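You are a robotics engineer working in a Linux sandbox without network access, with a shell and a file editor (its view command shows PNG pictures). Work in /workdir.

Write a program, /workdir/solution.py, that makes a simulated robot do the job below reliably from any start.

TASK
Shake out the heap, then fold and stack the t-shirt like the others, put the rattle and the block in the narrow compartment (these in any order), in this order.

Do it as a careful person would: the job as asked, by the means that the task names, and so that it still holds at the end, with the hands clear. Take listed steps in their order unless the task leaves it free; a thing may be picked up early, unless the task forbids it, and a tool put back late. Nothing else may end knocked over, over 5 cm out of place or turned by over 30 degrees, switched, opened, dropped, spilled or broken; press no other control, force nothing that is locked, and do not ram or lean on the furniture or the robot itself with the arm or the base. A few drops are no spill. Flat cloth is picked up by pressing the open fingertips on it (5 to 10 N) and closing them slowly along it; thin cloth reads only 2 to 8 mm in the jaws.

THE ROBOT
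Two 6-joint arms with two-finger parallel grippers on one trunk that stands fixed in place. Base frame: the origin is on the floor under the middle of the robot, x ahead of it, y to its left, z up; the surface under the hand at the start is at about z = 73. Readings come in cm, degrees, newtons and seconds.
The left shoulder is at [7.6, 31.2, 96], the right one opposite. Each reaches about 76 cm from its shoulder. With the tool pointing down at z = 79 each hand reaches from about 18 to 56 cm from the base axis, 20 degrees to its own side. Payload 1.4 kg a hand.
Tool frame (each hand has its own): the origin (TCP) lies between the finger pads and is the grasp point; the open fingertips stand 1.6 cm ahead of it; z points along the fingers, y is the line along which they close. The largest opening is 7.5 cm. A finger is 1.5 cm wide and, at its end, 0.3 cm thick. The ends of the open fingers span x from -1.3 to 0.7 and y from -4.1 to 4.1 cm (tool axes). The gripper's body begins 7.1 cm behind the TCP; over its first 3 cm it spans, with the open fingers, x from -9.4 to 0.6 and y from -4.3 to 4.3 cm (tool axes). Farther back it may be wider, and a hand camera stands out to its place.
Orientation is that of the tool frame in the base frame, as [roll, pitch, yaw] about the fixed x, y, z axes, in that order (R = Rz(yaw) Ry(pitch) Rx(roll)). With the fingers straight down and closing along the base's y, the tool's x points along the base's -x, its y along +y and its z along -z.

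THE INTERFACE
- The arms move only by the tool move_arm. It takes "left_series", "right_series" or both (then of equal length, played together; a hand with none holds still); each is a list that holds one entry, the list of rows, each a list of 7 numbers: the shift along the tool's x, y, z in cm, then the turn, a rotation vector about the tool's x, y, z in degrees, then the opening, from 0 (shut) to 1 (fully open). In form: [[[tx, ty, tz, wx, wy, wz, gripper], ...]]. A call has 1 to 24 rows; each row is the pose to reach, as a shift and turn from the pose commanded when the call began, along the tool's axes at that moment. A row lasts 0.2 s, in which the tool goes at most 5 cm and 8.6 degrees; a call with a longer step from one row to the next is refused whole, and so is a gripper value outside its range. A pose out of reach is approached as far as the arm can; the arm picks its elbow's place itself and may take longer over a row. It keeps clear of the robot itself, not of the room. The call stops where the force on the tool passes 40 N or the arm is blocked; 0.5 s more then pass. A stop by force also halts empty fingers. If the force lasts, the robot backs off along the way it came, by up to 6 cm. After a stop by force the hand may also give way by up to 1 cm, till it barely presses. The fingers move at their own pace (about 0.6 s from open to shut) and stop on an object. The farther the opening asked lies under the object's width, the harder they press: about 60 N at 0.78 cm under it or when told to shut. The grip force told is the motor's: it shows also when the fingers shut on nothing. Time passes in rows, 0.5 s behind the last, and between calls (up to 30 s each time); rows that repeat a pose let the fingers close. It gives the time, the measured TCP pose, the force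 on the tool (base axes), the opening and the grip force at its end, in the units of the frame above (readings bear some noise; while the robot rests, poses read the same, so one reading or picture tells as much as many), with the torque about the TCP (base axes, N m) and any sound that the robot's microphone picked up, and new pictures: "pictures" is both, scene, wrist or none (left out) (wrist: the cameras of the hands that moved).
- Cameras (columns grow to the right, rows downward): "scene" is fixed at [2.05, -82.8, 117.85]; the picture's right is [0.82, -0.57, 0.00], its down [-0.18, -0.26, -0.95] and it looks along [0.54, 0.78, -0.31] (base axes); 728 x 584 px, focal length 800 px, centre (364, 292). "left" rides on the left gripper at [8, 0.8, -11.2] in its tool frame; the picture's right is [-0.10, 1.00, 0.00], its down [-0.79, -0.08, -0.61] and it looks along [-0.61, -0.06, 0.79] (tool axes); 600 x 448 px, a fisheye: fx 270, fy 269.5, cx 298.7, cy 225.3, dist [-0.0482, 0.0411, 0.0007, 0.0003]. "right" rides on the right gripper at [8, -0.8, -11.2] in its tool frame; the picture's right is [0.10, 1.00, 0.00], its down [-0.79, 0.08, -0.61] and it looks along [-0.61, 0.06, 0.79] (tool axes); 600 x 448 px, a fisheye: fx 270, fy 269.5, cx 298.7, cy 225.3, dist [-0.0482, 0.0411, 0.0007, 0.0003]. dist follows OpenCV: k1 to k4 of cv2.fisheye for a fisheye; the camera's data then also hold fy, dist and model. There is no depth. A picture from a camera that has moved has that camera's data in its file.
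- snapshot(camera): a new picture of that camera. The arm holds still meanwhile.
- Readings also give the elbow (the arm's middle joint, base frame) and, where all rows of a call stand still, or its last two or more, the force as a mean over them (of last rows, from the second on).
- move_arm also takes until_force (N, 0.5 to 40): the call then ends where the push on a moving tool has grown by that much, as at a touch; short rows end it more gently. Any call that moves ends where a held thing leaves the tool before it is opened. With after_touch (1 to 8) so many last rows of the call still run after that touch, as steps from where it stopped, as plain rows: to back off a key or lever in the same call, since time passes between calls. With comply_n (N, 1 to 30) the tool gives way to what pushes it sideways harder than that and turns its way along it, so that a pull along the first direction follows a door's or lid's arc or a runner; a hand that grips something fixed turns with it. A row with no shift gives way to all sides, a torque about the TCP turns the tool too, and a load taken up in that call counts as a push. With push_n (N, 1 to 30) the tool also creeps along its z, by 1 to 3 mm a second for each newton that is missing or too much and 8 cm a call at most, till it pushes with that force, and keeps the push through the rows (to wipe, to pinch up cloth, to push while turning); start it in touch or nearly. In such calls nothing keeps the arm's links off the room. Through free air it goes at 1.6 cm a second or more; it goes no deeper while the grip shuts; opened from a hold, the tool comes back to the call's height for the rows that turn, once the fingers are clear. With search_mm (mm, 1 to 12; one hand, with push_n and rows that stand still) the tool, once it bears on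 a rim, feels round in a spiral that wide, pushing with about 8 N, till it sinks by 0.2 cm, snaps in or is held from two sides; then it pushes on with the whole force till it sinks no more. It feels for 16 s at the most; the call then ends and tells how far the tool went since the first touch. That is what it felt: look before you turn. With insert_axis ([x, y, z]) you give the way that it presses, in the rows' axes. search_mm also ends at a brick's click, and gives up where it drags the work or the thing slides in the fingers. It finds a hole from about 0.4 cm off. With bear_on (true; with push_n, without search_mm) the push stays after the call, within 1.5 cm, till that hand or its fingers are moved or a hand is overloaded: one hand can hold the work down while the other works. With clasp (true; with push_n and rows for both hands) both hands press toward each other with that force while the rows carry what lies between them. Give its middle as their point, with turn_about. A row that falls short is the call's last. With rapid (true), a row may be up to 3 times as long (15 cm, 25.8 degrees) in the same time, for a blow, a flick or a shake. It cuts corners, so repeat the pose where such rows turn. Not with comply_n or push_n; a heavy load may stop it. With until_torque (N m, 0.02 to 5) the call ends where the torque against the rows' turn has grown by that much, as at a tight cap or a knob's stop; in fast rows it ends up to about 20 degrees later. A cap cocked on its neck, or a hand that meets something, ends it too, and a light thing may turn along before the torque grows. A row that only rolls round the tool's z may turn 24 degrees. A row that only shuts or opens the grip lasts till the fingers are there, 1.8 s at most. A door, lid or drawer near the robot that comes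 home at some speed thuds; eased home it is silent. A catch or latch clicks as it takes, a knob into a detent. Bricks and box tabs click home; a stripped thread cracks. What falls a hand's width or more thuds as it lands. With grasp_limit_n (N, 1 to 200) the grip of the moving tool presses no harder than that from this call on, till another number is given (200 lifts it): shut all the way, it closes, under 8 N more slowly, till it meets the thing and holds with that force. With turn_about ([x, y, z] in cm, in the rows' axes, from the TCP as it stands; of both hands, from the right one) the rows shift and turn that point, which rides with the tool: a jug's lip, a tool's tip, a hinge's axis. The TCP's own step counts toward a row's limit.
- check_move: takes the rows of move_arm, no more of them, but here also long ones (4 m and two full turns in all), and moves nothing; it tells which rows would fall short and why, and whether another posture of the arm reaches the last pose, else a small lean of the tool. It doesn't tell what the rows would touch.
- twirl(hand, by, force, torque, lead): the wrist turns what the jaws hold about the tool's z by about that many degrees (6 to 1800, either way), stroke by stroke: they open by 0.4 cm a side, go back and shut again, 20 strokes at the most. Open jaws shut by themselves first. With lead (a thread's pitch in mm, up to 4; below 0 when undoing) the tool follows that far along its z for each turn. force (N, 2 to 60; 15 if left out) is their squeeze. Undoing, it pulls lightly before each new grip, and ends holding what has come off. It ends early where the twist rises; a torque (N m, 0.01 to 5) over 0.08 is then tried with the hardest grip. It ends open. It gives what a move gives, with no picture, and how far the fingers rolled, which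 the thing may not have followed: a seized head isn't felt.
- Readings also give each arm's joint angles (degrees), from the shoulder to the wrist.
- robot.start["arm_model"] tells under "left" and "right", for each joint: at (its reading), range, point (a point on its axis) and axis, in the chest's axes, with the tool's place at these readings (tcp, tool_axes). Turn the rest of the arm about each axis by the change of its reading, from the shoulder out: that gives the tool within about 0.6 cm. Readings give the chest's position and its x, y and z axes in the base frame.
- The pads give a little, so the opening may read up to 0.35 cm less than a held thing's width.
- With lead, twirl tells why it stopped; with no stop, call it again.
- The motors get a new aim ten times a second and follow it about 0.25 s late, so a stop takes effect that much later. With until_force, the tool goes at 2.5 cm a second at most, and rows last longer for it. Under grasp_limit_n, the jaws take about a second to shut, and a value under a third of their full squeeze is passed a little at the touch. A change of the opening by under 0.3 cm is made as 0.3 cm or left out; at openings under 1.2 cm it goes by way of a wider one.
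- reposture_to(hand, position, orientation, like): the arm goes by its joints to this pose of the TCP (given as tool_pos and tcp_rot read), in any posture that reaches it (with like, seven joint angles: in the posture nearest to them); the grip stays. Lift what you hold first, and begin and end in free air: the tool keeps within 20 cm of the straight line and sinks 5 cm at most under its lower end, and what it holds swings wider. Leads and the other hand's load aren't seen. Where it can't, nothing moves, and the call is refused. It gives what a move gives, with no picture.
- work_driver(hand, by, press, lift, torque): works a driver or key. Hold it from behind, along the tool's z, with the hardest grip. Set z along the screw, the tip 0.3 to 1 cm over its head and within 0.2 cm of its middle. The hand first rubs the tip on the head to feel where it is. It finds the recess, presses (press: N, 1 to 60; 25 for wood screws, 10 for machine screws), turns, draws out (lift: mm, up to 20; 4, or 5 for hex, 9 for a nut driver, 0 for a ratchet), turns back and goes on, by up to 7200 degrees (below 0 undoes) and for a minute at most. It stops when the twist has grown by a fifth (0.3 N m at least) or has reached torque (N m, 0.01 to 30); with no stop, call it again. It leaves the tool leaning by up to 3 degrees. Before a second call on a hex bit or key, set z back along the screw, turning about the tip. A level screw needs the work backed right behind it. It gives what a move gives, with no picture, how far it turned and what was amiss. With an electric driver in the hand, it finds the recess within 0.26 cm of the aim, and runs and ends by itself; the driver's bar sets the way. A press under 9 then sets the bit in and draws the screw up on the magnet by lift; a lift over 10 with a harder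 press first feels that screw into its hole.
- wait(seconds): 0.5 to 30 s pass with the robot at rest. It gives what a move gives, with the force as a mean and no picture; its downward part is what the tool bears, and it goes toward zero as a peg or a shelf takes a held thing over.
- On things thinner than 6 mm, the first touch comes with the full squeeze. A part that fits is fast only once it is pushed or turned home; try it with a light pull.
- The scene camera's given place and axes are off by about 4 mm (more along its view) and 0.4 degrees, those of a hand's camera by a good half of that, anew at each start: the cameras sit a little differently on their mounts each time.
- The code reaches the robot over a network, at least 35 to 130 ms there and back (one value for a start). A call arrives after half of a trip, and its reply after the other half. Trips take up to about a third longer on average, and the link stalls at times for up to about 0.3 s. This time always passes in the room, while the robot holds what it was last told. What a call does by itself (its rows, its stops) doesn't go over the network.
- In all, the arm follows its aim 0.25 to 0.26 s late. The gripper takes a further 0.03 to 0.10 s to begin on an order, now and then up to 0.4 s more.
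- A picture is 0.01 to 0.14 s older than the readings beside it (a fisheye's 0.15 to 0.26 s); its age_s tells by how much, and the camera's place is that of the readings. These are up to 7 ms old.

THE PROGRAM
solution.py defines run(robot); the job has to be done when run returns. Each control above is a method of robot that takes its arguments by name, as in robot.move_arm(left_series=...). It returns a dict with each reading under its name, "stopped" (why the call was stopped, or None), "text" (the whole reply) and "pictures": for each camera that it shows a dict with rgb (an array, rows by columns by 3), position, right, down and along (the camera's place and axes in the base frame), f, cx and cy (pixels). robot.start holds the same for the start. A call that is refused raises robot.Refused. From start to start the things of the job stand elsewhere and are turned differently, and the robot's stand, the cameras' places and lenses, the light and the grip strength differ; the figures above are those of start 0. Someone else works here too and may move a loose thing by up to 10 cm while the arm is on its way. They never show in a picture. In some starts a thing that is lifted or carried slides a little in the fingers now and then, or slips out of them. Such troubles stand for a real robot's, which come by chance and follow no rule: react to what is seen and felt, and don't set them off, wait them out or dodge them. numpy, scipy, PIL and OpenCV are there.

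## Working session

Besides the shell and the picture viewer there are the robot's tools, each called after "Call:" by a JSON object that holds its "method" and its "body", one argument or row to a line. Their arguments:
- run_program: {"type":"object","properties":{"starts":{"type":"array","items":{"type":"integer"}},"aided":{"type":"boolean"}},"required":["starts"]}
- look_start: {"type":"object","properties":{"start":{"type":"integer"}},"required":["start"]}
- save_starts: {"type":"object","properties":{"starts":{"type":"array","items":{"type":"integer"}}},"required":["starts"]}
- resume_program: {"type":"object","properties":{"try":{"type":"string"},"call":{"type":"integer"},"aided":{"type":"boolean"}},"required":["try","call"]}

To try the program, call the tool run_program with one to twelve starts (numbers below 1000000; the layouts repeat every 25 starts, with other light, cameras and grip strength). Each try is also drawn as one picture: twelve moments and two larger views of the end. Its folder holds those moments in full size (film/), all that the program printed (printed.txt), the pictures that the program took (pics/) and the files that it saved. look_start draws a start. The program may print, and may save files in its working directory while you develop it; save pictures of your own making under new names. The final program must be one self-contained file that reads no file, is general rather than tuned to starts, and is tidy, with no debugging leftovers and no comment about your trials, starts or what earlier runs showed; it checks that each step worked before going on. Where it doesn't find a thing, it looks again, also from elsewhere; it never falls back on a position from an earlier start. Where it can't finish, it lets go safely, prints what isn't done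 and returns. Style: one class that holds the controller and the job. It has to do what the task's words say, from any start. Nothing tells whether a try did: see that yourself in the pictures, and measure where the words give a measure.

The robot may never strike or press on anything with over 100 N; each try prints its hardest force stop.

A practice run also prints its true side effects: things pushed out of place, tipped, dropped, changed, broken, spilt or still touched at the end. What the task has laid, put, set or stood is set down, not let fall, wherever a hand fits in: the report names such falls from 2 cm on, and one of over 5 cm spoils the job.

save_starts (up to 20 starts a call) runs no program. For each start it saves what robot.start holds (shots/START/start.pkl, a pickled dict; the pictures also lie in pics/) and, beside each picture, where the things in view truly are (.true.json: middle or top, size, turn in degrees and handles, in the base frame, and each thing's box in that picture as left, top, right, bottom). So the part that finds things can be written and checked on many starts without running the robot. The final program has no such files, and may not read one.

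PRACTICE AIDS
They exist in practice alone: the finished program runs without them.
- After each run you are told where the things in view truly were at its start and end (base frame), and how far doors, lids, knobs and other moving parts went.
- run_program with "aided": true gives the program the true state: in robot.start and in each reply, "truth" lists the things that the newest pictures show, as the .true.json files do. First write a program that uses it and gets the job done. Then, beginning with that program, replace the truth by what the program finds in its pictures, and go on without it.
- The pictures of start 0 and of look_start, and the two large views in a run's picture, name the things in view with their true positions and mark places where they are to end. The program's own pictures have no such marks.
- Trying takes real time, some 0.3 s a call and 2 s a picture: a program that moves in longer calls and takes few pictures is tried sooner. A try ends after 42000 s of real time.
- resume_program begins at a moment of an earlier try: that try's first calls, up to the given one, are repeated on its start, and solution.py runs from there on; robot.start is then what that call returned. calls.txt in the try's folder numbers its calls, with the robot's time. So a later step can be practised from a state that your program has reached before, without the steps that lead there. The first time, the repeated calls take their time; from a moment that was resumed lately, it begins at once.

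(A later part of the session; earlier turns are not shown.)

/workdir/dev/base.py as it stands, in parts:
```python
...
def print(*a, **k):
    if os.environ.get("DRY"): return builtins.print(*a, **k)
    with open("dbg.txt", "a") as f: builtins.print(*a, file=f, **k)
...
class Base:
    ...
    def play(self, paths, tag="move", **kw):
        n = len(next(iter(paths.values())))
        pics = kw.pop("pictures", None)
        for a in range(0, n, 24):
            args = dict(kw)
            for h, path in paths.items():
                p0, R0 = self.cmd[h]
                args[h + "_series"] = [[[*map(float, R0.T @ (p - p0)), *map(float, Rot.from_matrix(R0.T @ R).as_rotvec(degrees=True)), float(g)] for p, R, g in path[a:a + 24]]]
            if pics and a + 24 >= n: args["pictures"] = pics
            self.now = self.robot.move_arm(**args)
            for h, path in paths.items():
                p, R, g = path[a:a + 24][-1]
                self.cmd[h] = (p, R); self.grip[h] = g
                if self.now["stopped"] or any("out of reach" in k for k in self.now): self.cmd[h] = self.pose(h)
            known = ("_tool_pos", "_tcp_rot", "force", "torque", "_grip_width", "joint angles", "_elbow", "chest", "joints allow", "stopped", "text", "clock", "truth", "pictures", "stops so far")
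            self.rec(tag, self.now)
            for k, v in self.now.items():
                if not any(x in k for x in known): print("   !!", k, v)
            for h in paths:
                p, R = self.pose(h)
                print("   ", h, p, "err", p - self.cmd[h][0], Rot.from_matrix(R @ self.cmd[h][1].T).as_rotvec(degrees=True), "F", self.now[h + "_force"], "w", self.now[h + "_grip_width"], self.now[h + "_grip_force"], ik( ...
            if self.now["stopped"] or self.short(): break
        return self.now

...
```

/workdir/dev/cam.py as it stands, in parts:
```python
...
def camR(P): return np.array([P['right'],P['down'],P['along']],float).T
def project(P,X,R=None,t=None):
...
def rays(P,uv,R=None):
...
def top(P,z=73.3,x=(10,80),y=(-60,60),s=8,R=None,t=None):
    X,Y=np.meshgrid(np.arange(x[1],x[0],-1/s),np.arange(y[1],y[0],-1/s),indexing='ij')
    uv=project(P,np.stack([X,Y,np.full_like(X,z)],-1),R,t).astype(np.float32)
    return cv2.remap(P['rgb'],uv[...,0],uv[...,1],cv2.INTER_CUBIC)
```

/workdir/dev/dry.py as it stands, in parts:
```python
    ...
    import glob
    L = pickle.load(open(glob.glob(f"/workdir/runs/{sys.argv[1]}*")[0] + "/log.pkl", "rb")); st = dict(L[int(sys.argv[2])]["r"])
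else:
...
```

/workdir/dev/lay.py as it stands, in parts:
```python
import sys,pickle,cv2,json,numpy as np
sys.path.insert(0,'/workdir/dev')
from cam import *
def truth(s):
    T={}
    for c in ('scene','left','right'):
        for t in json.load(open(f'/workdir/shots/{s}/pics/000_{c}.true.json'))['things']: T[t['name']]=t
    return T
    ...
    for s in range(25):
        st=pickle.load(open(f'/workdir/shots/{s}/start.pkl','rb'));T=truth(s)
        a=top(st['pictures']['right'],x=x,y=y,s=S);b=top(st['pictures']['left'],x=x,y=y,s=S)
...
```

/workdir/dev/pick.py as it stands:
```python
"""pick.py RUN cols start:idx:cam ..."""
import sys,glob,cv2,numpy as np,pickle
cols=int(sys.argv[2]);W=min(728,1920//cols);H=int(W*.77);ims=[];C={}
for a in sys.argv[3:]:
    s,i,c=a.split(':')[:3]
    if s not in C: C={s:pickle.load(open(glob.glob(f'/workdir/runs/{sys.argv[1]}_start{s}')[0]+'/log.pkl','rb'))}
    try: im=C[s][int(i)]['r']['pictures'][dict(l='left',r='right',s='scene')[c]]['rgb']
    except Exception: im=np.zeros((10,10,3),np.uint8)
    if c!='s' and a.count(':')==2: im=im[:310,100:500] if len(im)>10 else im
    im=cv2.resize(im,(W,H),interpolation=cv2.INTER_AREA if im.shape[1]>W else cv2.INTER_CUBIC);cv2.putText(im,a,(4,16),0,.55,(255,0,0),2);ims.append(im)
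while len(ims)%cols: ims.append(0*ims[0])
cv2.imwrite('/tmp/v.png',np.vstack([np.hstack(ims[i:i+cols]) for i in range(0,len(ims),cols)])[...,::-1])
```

```bash
cd /workdir && cat > dev/tops.py <<'E'
"""tops.py RUN [view numbers] [cols] : rectified views of each 'view' call, one column per start"""
import sys,glob,pickle,cv2,numpy as np
sys.path.insert(0,'/workdir/dev')
from cam import *
runs=sorted(glob.glob(f'/workdir/runs/{sys.argv[1]}*'),key=lambda r:int(r.split('start')[-1].split('_')[0]))
cols=[];N=int(sys.argv[3]) if len(sys.argv)>3 else min(8,len(runs));half=float(sys.argv[4]) if len(sys.argv)>4 else 26
W=min(480,1920//N);S=W/2/half
for run in runs:
    L=pickle.load(open(run+'/log.pkl','rb'));col=[]
    for i,e in enumerate(L):
        if e['tag']=='view':
            t=[t for t in e['r']['truth'] if 'green' in t['name']];c=t[0]['centre'] if t else [45,0,73]
            P=min([P for k,P in e['r']['pictures'].items() if k!='scene'],key=lambda P:np.linalg.norm(project(P,c)-[300,90]))
            im=top(P,z=c[2]+.3,x=(c[0]-half,c[0]+half),y=(c[1]-half,c[1]+half),s=S)[:W,:W].astype(float);im=np.clip(im*140/np.median(im),0,255).astype(np.uint8)
            cv2.putText(im,run.split('start')[-1]+':%d'%i,(2,14),0,.5,(255,0,0),1);col.append(im)
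    cols.append(col)
sel=eval(sys.argv[2]) if len(sys.argv)>2 else range(max(map(len,cols)))
cols=[np.vstack([c[i] if i<len(c) else 0*c[0] for i in sel]) for c in cols]
while len(cols)%N: cols.append(0*cols[0])
cv2.imwrite('/tmp/v.png',np.vstack([np.hstack(cols[i:i+N]) for i in range(0,len(cols),N)])[...,::-1])
E
python dev/tops.py 010; grep -E "!!|IK" runs/010_*/dbg.txt | sed 's/hand out of reach, approached as far as the arm can//' | cut -c1-150 | head -20; for d in runs/010_*; do echo $d $(grep -A2 " jaws " $d/dbg.txt | grep -oE "w 0\.[0-9]+|w 1\.[0-9]+" | cut -c3- | tr '\n' ' '); done
```

```text
runs/010_start22/dbg.txt:   IK/room stance left [ 36.3 -31.2  74.7] -99.0
runs/010_start22/dbg.txt:   IK/room stance left [ 66.6 -15.1  74.2] -99.0
runs/010_start22/dbg.txt:   IK/room left [ 68.6 -13.7  80.2] -99.0
runs/010_start122 0.27 0.18 0.27 0.18 0.33 0.45 0.33 0.33 0.15 0.0 0.81
runs/010_start147 0.24 0.17 0.17 0.21 0.28 0.21 0.32 0.35 0.17 0.0 0.73
runs/010_start172 0.26 0.18 0.18 0.23 0.29 0.29 0.27 0.36 0.0 0.0 0.0
runs/010_start197 0.23 0.18 0.23 0.23 0.3 0.22 0.29 0.45 0.0 0.0 0.18
runs/010_start22 0.28 0.18 0.0 0.21 0.21 0.69 0.81 0.0
runs/010_start47 0.27 0.16 0.24 0.19 0.3 0.27 0.27 0.19 0.35 0.3 0.78
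runs/010_start72 0.26 0.17 0.17 0.2 0.29 0.32 0.29 0.41 0.0 0.0 0.2
runs/010_start97 0.27 0.2 0.23 0.23 0.31 0.0 0.31 0.27 0.2 0.31 0.62
```

View /tmp/v.png

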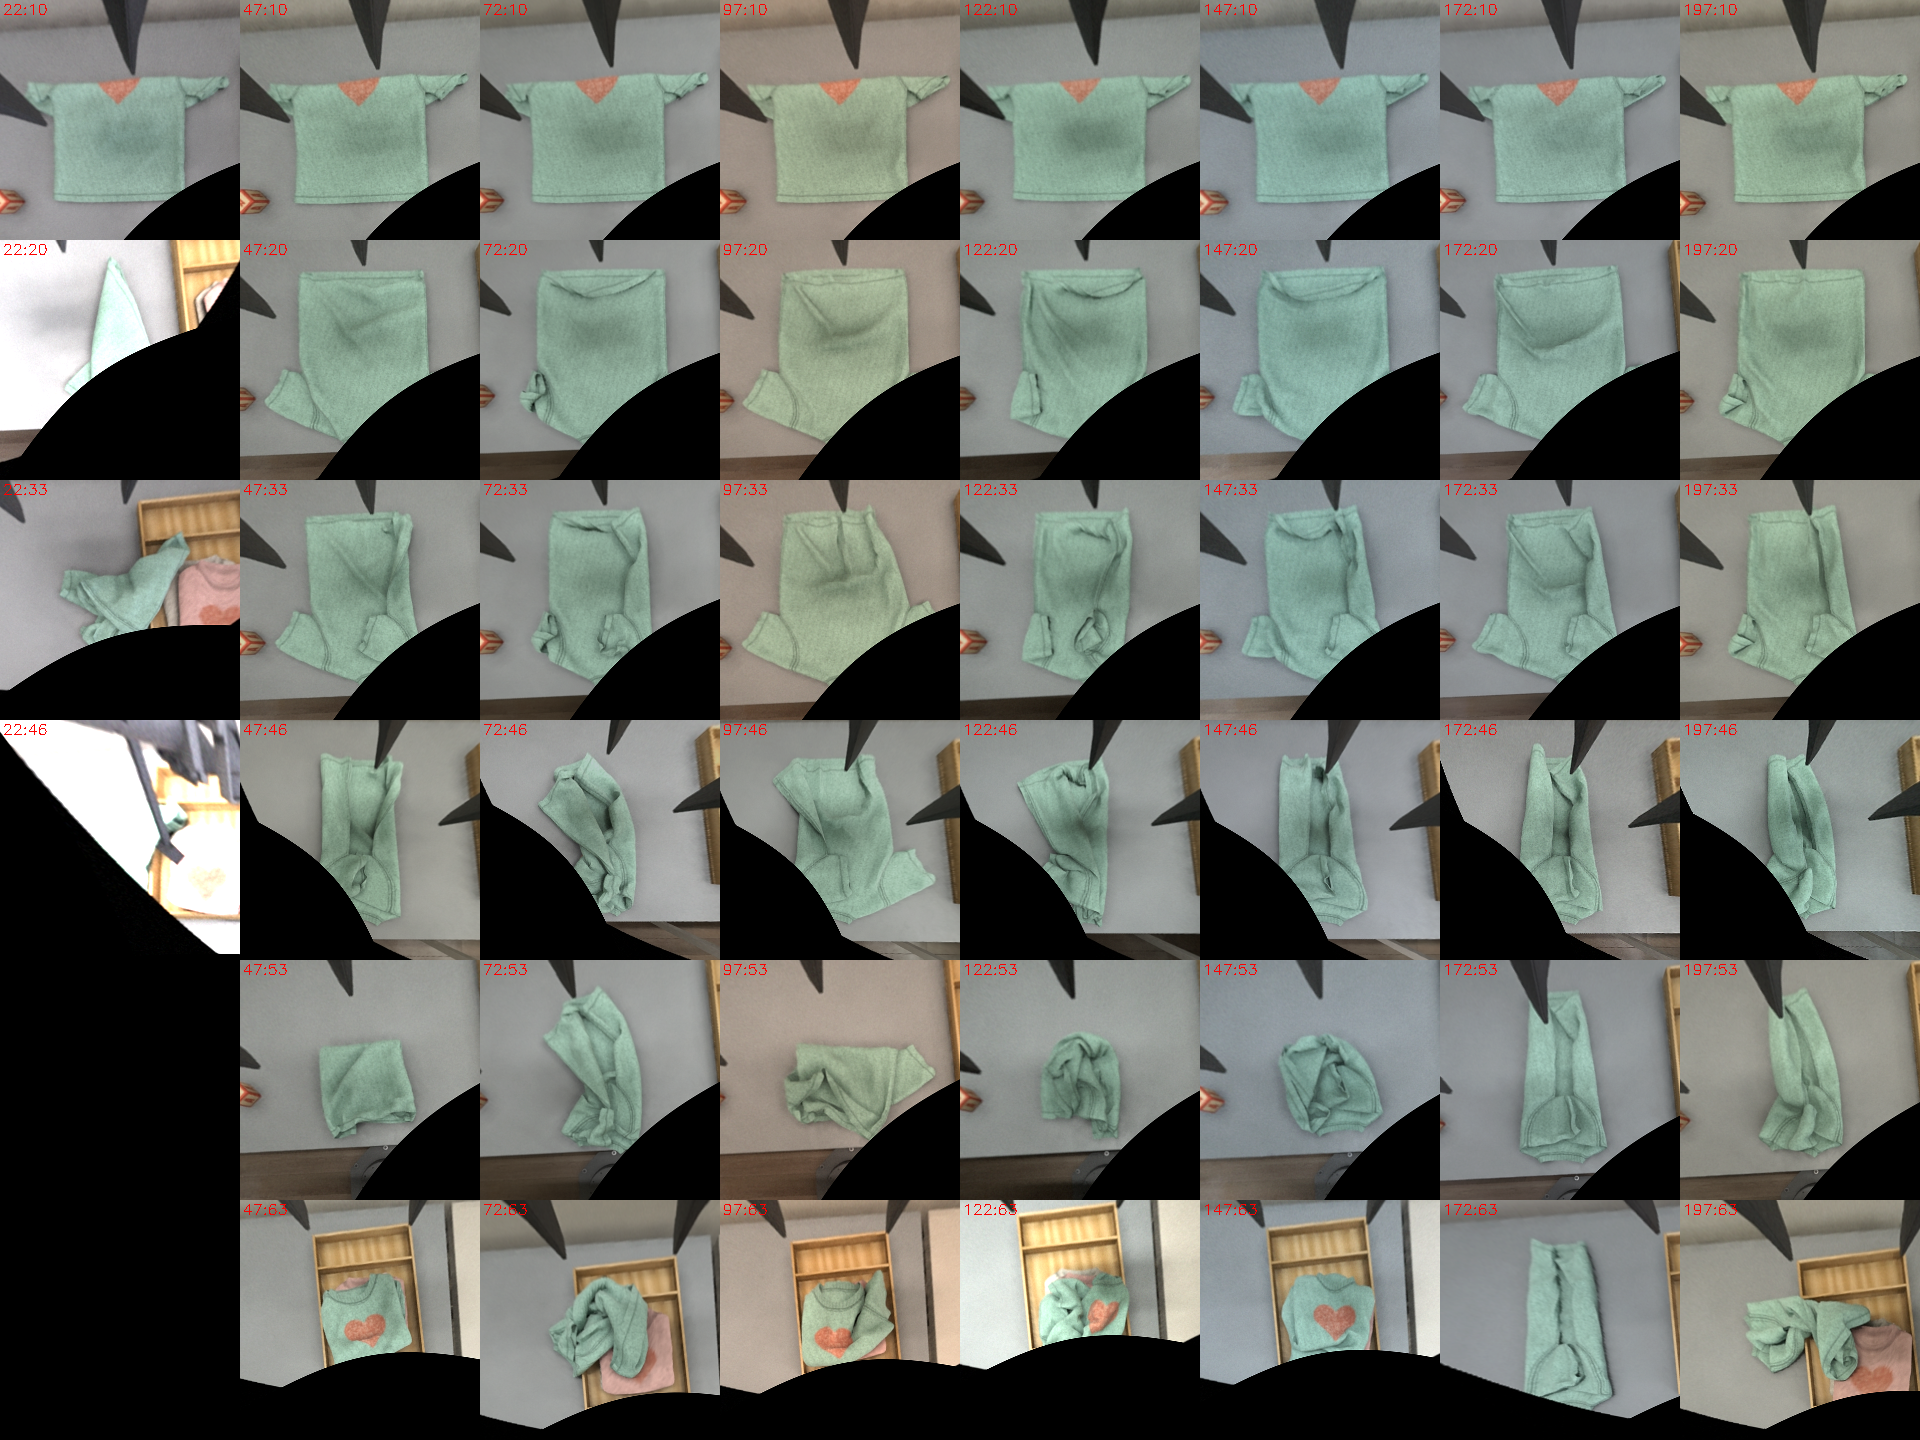

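```bash
cd /workdir && python dev/pick.py 010 5 47:53:s 47:55:r 47:56:s 47:57:s 47:58:l 47:59:s 47:60:s 47:63:s 47:63:r 97:63:r 172:48:l 172:49:l 172:48:r 172:49:r 147:58:l 22:12:l 22:13:l 72:12:r 72:13:r 72:16:s; grep -A5 "^48 " runs/010_start172/dbg.txt | cut -c1-170;  grep -A5 "^12 " runs/010_start22/dbg.txt | cut -c1-170; grep gap runs/010_*/dbg.txt | cut -c15-40 | tr '\n' ' '
```

```text
48 down wall 1438.2 clock 109.1 stop None
    left [63.9  1.9 74.3] err [ 0.5 -0.2  2. ] [-0.8 -1.  -0.1] F [-0.7, 0.3, 0.1] w 4.9 0.2 [-23.  80.  34.  27. -16. -20.]
    right [ 64.2 -15.4  74.4] err [ 0.3 -0.   1.9] [ 0.2 -0.6 -0.3] F [-6.5, -2.2, 5.7] w 4.88 0.1 [ 9. 69. 56. 22. 25. 34.]
49 jaws wall 1456.1 clock 110.3 stop None
    left [63.9  1.6 74.2] err [ 0.4 -0.5  1.9] [-1.2 -1.1 -0.5] F [-3.6, 2.1, 6.0] w 0.0 41.6 [-23.  81.  34.  26. -17. -20.]
    right [ 64.6 -15.4  74.5] err [ 0.7 -0.1  2. ] [ 0.2 -1.8 -0.1] F [-1.9, -0.5, 1.0] w 0.0 40.9 [ 9. 69. 56. 21. 25. 35.]
12 down wall 345.6 clock 29.2 stop None
    left [40.6 12.9 74.7] err [0.2 0.  1. ] [ 0.1 -0.2  0.2] F [-1.9, 1.1, 5.3] w 3.75 0.1 [ -24.   44.   98.   45.  -18. -114.]
    right [ 39.6 -16.3  74.8] err [ 0.2 -0.   0.9] [-0.2 -0.4  0.1] F [-1.3, -1.2, 6.1] w 3.77 0.0 [ 20.  40. 106.  42.  18. 114.]
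13 jaws wall 363.6 clock 30.4 stop None
    left [41.2 12.4 74.8] err [ 0.9 -0.5  1. ] [-1.3 -1.6  0.3] F [-1.3, -0.7, 4.3] w 0.0 37.1 [ -24.   44.   98.   44.  -19. -114.]
    right [ 40.  -16.   74.8] err [0.6 0.2 1. ] [ 0.1 -1.2  0.1] F [-0.3, 0.2, 5.3] w 0.21 54.0 [ 20.  40. 105.  41.  18. 114.]
122/dbg.txt:gap 44.3807863 122/dbg.txt:gap 26.2009961 147/dbg.txt:gap 44.4209466 147/dbg.txt:gap 26.4311218 172/dbg.txt:gap 44.4903821 172/dbg.txt:gap 26.5107034 197/dbg.txt:gap 44.3106014 197/dbg.txt:gap 26.4809308 22/dbg.txt:gap 44.12165454 22/dbg.txt:gap 26.30104370 47/dbg.txt:gap 44.23142208 47/dbg.txt:gap 26.56095819 72/dbg.txt:gap 44.25478392 72/dbg.txt:gap 26.53031850 97/dbg.txt:gap 44.19052160 97/dbg.txt:gap 26.48077415 
```

View /tmp/v.png

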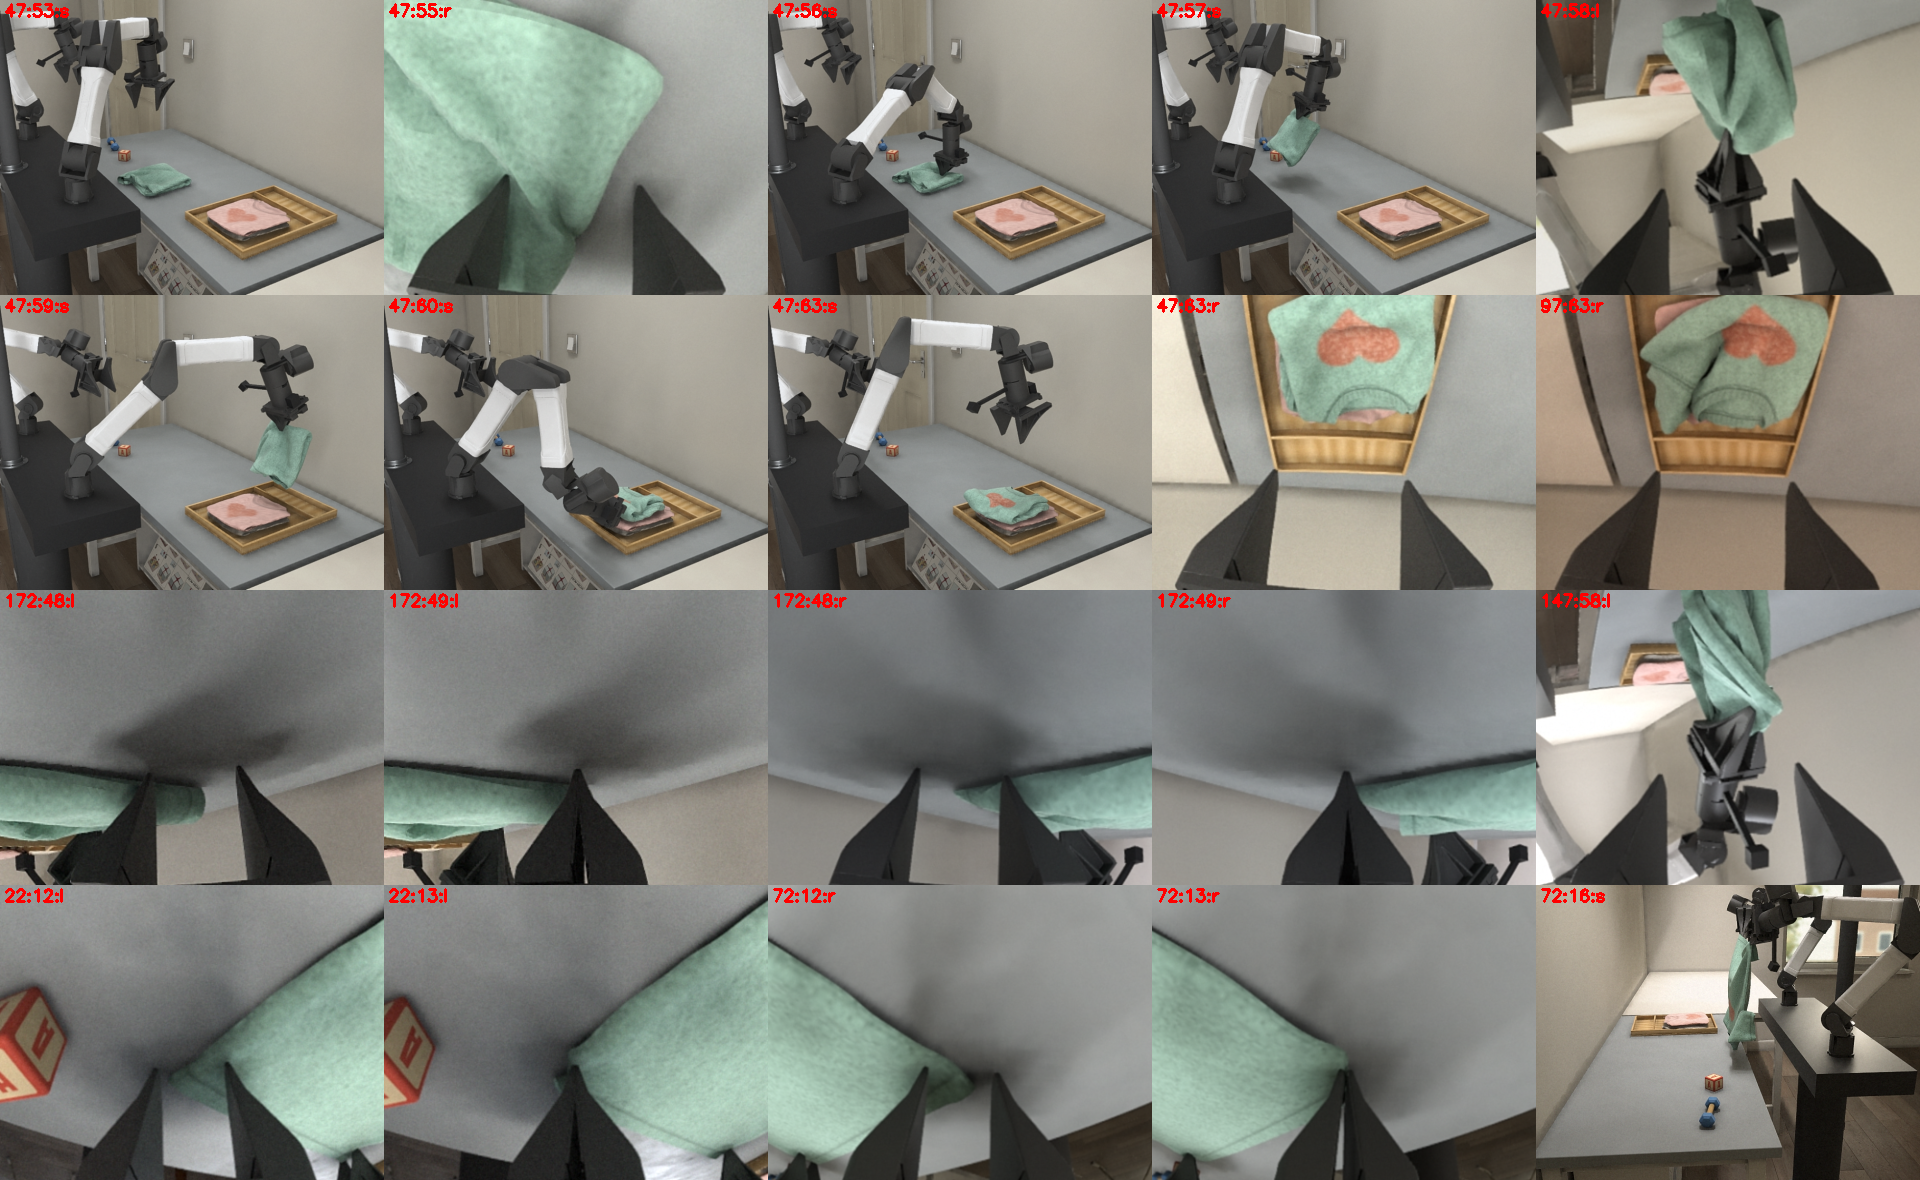

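```bash
cd /workdir/dev && cat > data.py <<'E'
import sys,glob,pickle,json,numpy as np,cv2,os
from cam import *
from lay import truth
def shots(rng=range(28)):
    for s in rng:
        st=pickle.load(open(f'/workdir/shots/{s}/start.pkl','rb'));T=[]
        for c in ('scene','left','right'): T+=json.load(open(f'/workdir/shots/{s}/pics/000_{c}.true.json'))['things']
        yield f's{s}',st,T
def logs(pre,tags=None):
    for run in sorted(glob.glob(f'/workdir/runs/{pre}*')):
        if not os.path.exists(run+'/log.pkl'): continue
        for i,e in enumerate(pickle.load(open(run+'/log.pkl','rb'))):
            if e['r'].get('pictures') and (tags is None or e['tag'] in tags): yield f"{run.split('/')[-1].replace('_start','.')}:{i}",e['r'],e['r'].get('truth') or []
def find(T,n):
    T=[t for t in T if n in t['name']]
    return max(T,key=lambda t:t.get('centre',[0,0,0])[2]) if T else None
E
cat > /tmp/a.py <<'E'
import sys;sys.path.insert(0,'/workdir/dev')
from data import *
np.set_printoptions(precision=2,suppress=True,linewidth=200)
def col(P,X,r=2):
    u=project(P,X).round().astype(int)
    if not(5<u[0]<595 and 5<u[1]<185): return None
    return np.median(P['rgb'][u[1]-r:u[1]+r+1,u[0]-r:u[0]+r+1].reshape(-1,3),0)+1
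def way(a): return np.array([np.cos(np.radians(a)),np.sin(np.radians(a)),0])
for n,r,T in shots():
    P=r['pictures']['right'];g=np.array(find(T,'green')['centre']);c=find(T,'compart');f=way(c['yaw']+90);e=way(c['yaw']+180);c=np.array(c['top'])
    tb=[col(P,x,5) for x in (c-27*f+15.5*e,c-20*f+15.5*e,c-27*f-15*e)];tb=[t for t in tb if t is not None]
    if not tb: continue
    tb=np.median(tb,0);out=f'{n} tab {tb.astype(int)}'
    for k,X in dict(green=g+[-3,0,1],pink=c-11*f+6*e+[0,0,4],wood=c).items():
        v=col(P,X)
        if v is not None: l=np.log(v/tb);out+=f' {k} {np.array([l[0]-l[1],l[2]-l[1],l[1]])}'
    print(out)
E
python /tmp/a.py
```

```text
s0 tab [120 119 115]
s1 tab [129 129 125]
s2 tab [126 133 133] green [-0.17 -0.08  0.31] pink [ 0.19 -0.08  0.02]
s3 tab [172 167 154] green [-0.17 -0.08  0.29] pink [ 0.22 -0.05  0.1 ]
s4 tab [134 132 126] green [-0.17 -0.09  0.26] pink [ 0.22 -0.05  0.3 ] wood [ 0.17 -0.3   0.39]
s5 tab [177 179 168]
s6 tab [129 127 118] green [-0.2  -0.07  0.21] pink [ 0.22 -0.04  0.19] wood [ 0.18 -0.32  0.26]
s7 tab [139 138 131] green [-0.17 -0.09  0.34]
s8 tab [167 181 170] green [-0.1  -0.05  0.04] pink [ 0.26 -0.01 -0.2 ] wood [ 0.29 -0.31 -0.03]
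s9 tab [151 155 152] pink [ 0.23 -0.07 -0.27] wood [ 0.21 -0.4  -0.02]
s10 tab [117 118 114] green [-0.21 -0.09  0.19] pink [ 0.24 -0.05  0.23] wood [ 0.2  -0.34  0.25]
s11 tab [168 166 158]
s12 tab [156 161 153]
s13 tab [141 153 131] green [-0.08 -0.05  0.08] pink [ 0.36 -0.33 -0.29] wood [ 0.32 -0.34  0.05]
s14 tab [142 135 128] green [-0.19 -0.08  0.29]
s16 tab [199 180 164]
s17 tab [151 132 105]
s20 tab [111 106  98] green [-0.17 -0.11  0.18] pink [ 0.25 -0.4   0.02] wood [ 0.25 -0.45  0.13]
s21 tab [168 171 164] green [-0.18 -0.09  0.18] pink [ 0.22 -0.05  0.15]
s22 tab [125 123 123]
s23 tab [18 12  6]
s24 tab [133 132 129] green [-0.18 -0.08  0.34]
s25 tab [127 125 112]
s26 tab [189 187 186]
s27 tab [161 153 137] green [-0.17 -0.07  0.27] pink [ 0.2  -0.06  0.02]
```

```bash
cd /workdir/dev && cat > calib.py <<'E'
"""Rotation error of the wrist pictures about the TCP, from the tray's outline and the toys."""
import sys;sys.path.insert(0,'/workdir/dev')
from data import *
from scipy.spatial.transform import Rotation as Rot
from scipy.optimize import least_squares
np.set_printoptions(precision=1,suppress=True,linewidth=200)
def way(a): return np.array([np.cos(np.radians(a)),np.sin(np.radians(a)),0])
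def marks(P,T):
    L=np.log(cv2.GaussianBlur(P['rgb'].astype(np.float32),(0,0),.8)+3);u=L[...,0]-L[...,1];v=L[...,2]-L[...,1]
    out=[]
    def blob(mask,X,size):
        p=project(P,X);d=np.linalg.norm(X-np.array(P['position']));A=(270*size/d)**2
        if not(15<p[0]<585 and 12<p[1]<400) or (p[1]>175 and abs(p[0]-300)<100+(p[1]-175)): return
        n,lab,st,c=cv2.connectedComponentsWithStats(cv2.morphologyEx(mask.astype(np.uint8),cv2.MORPH_CLOSE,np.ones((7,7))))
        k=[i for i in range(1,n) if .5*A<st[i,4]<2.2*A and np.linalg.norm(c[i]-p)<30]
        if k:
            i=min(k,key=lambda i:np.linalg.norm(c[i]-p));M=cv2.moments(cv2.convexHull(cv2.findNonZero((lab==i).astype(np.uint8))))
            out.append((X,np.array([M['m10'],M['m01']])/M['m00']))
    t=find(T,'block')
    if t: blob(u>.45,np.array(t['centre']),4.2)
    t=find(T,'rattle')
    if t:
        n0=len(out)
        for s in (1,-1): blob((v-u>.55),np.array(t['centre'])+s*4.1*way(t['yaw']),3.3)
        if len(out)-n0==2 and np.linalg.norm(out[-1][1]-out[-2][1])>3: a,b=out.pop(),out.pop();out.append(((a[0]+b[0])/2,project(P,np.array(P['position'])+sum(rays(P,x[1])*np.linalg.norm(x[0]-P['position']) for x in (a,b))/2)))
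        else: del out[n0:]
    t=find(T,'folded')
    if t and t['centre'][2]>76: blob(u>.33,np.array(t['centre'])+[0,0,.9]-2.3*way(t['yaw']+90),6)
    return out
if __name__=='__main__':
  for n,r,T in (shots() if sys.argv[1]=='s' else logs(sys.argv[1])):
    for h in ('left','right'):
        if h not in r['pictures'] or h+'_tool_pos' not in r: continue
        P=r['pictures'][h];M=marks(P,T)
        if len(M)<2: continue
        p=np.array(r[h+'_tool_pos']);X=np.array([m[0] for m in M]);U=np.array([m[1] for m in M])
        def res(w):
            D=Rot.from_rotvec(w,degrees=True).as_matrix()
            return np.r_[(project(P,X,D@camR(P),p+D@(P['position']-p))-U).ravel(),w*.4]
        s=least_squares(res,np.zeros(3));R=Rot.from_euler('xyz',r[h+'_tcp_rot'],degrees=True).as_matrix()
        print(n,h[0],len(M),'tool',R.T@s.x,'res %.1f'%np.abs(s.fun[:-3]).max(),'px',(U-project(P,X)).mean(0),np.array(r[h+'_joint angles'])[[0,1,3,4,5,6]].astype(int))
E
python calib.py s | cut -c1-70 | head -40;  python calib.py 009_start72 | cut -c1-130; python calib.py 010_start72 | cut -c1-130;  python calib.py 009_start147 | cut -c1-130
```

```text
s2 r 3 tool [ 0.4 -0.5 -2.6] res 2.3 px [-2.1  1.4] [13 10 96 72 89 14
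s3 r 2 tool [ 2.6 -0.1 -2.6] res 0.3 px [7.2 2.2] [16 13 92 72 89 16]
s7 r 2 tool [ 0.6 -2.1 -0. ] res 2.1 px [ 2.2 -5.3] [31 16 84 79 90 31
s14 r 2 tool [-1.   0.6  3.8] res 0.4 px [ 1.1 -0.6] [30 15 83 81 89 3
s22 l 2 tool [ 0.5 -3.6  0.6] res 0.2 px [  1.6 -11.6] [25  6 88 85 89
s22 r 2 tool [-0.5 -2.3  1.8] res 0.5 px [ 2.3 -6.1] [29 12 84 82 89 2
s23 r 2 tool [-2.7 -5.6 -1.7] res 2.1 px [-10.  -12.5] [35 23 80 77 89
s24 r 2 tool [ 2.7 -2.6 -1.4] res 3.2 px [ 9.1 -2.6] [50 28 72 78 89 4
s27 r 2 tool [ 0.6 -2.  -3.1] res 0.3 px [-1.  -3.9] [13  9 97 72 89 1
009.72:0 l 2 tool [ 0.7 -2.9  0.9] res 0.2 px [ 2.8 -9.6] [28 11 87 81 89 28]
010.72:0 l 2 tool [ 0.7 -2.9  0.9] res 0.2 px [ 2.8 -9.6] [28 11 87 81 89 28]
010.72:10 l 2 tool [-1.7 -2.6 -0.6] res 0.2 px [-8.2 -7. ] [-24 -18 105  72  90   0]
010.72:53 l 2 tool [-1.5 -2.6 -0.5] res 0.2 px [-7.5 -7.1] [-25 -18 106  72  89   0]
009.147:0 l 2 tool [ 0.9 -3.9  0.1] res 0.3 px [  2.5 -11.6] [25  5 93 81 89 25]
```

```bash
cd /workdir; ls; ls dev runs | head -120; wc -l dev/*.py
```

```text
dev
pics
runs
shots
solution.py
start0
dev:
base.py
base_old.py
calib.py
cam.py
data.py
dry.py
e1.py
e2.py
e3.py
e4.py
e5.py
e6.py
k1.py
lay.py
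multi.py
pick.py
show.py
t1.py
t2.py
tops.py

runs:
003_start7
004_start7
005_start7
006_start12
006_start22
007_start11
007_start12
007_start14
007_start17
007_start2
007_start22
007_start5
007_start7
008_start102
008_start127
008_start2
008_start22
008_start27
008_start47
008_start52
008_start77
009_start122
009_start147
009_start172
009_start197
009_start22
009_start222
009_start247
009_start272
009_start297
009_start47
009_start72
009_start97
010_start122
010_start147
010_start172
010_start197
010_start22
010_start47
010_start72
010_start97
  230 dev/base.py
  208 dev/base_old.py
   41 dev/calib.py
   25 dev/cam.py
   16 dev/data.py
   34 dev/dry.py
   21 dev/e1.py
   25 dev/e2.py
   35 dev/e3.py
   43 dev/e4.py
  105 dev/e5.py
  112 dev/e6.py
   29 dev/k1.py
   21 dev/lay.py
   13 dev/multi.py
   12 dev/pick.py
   13 dev/show.py
   13 dev/t1.py
   16 dev/t2.py
   20 dev/tops.py
 1032 total
```

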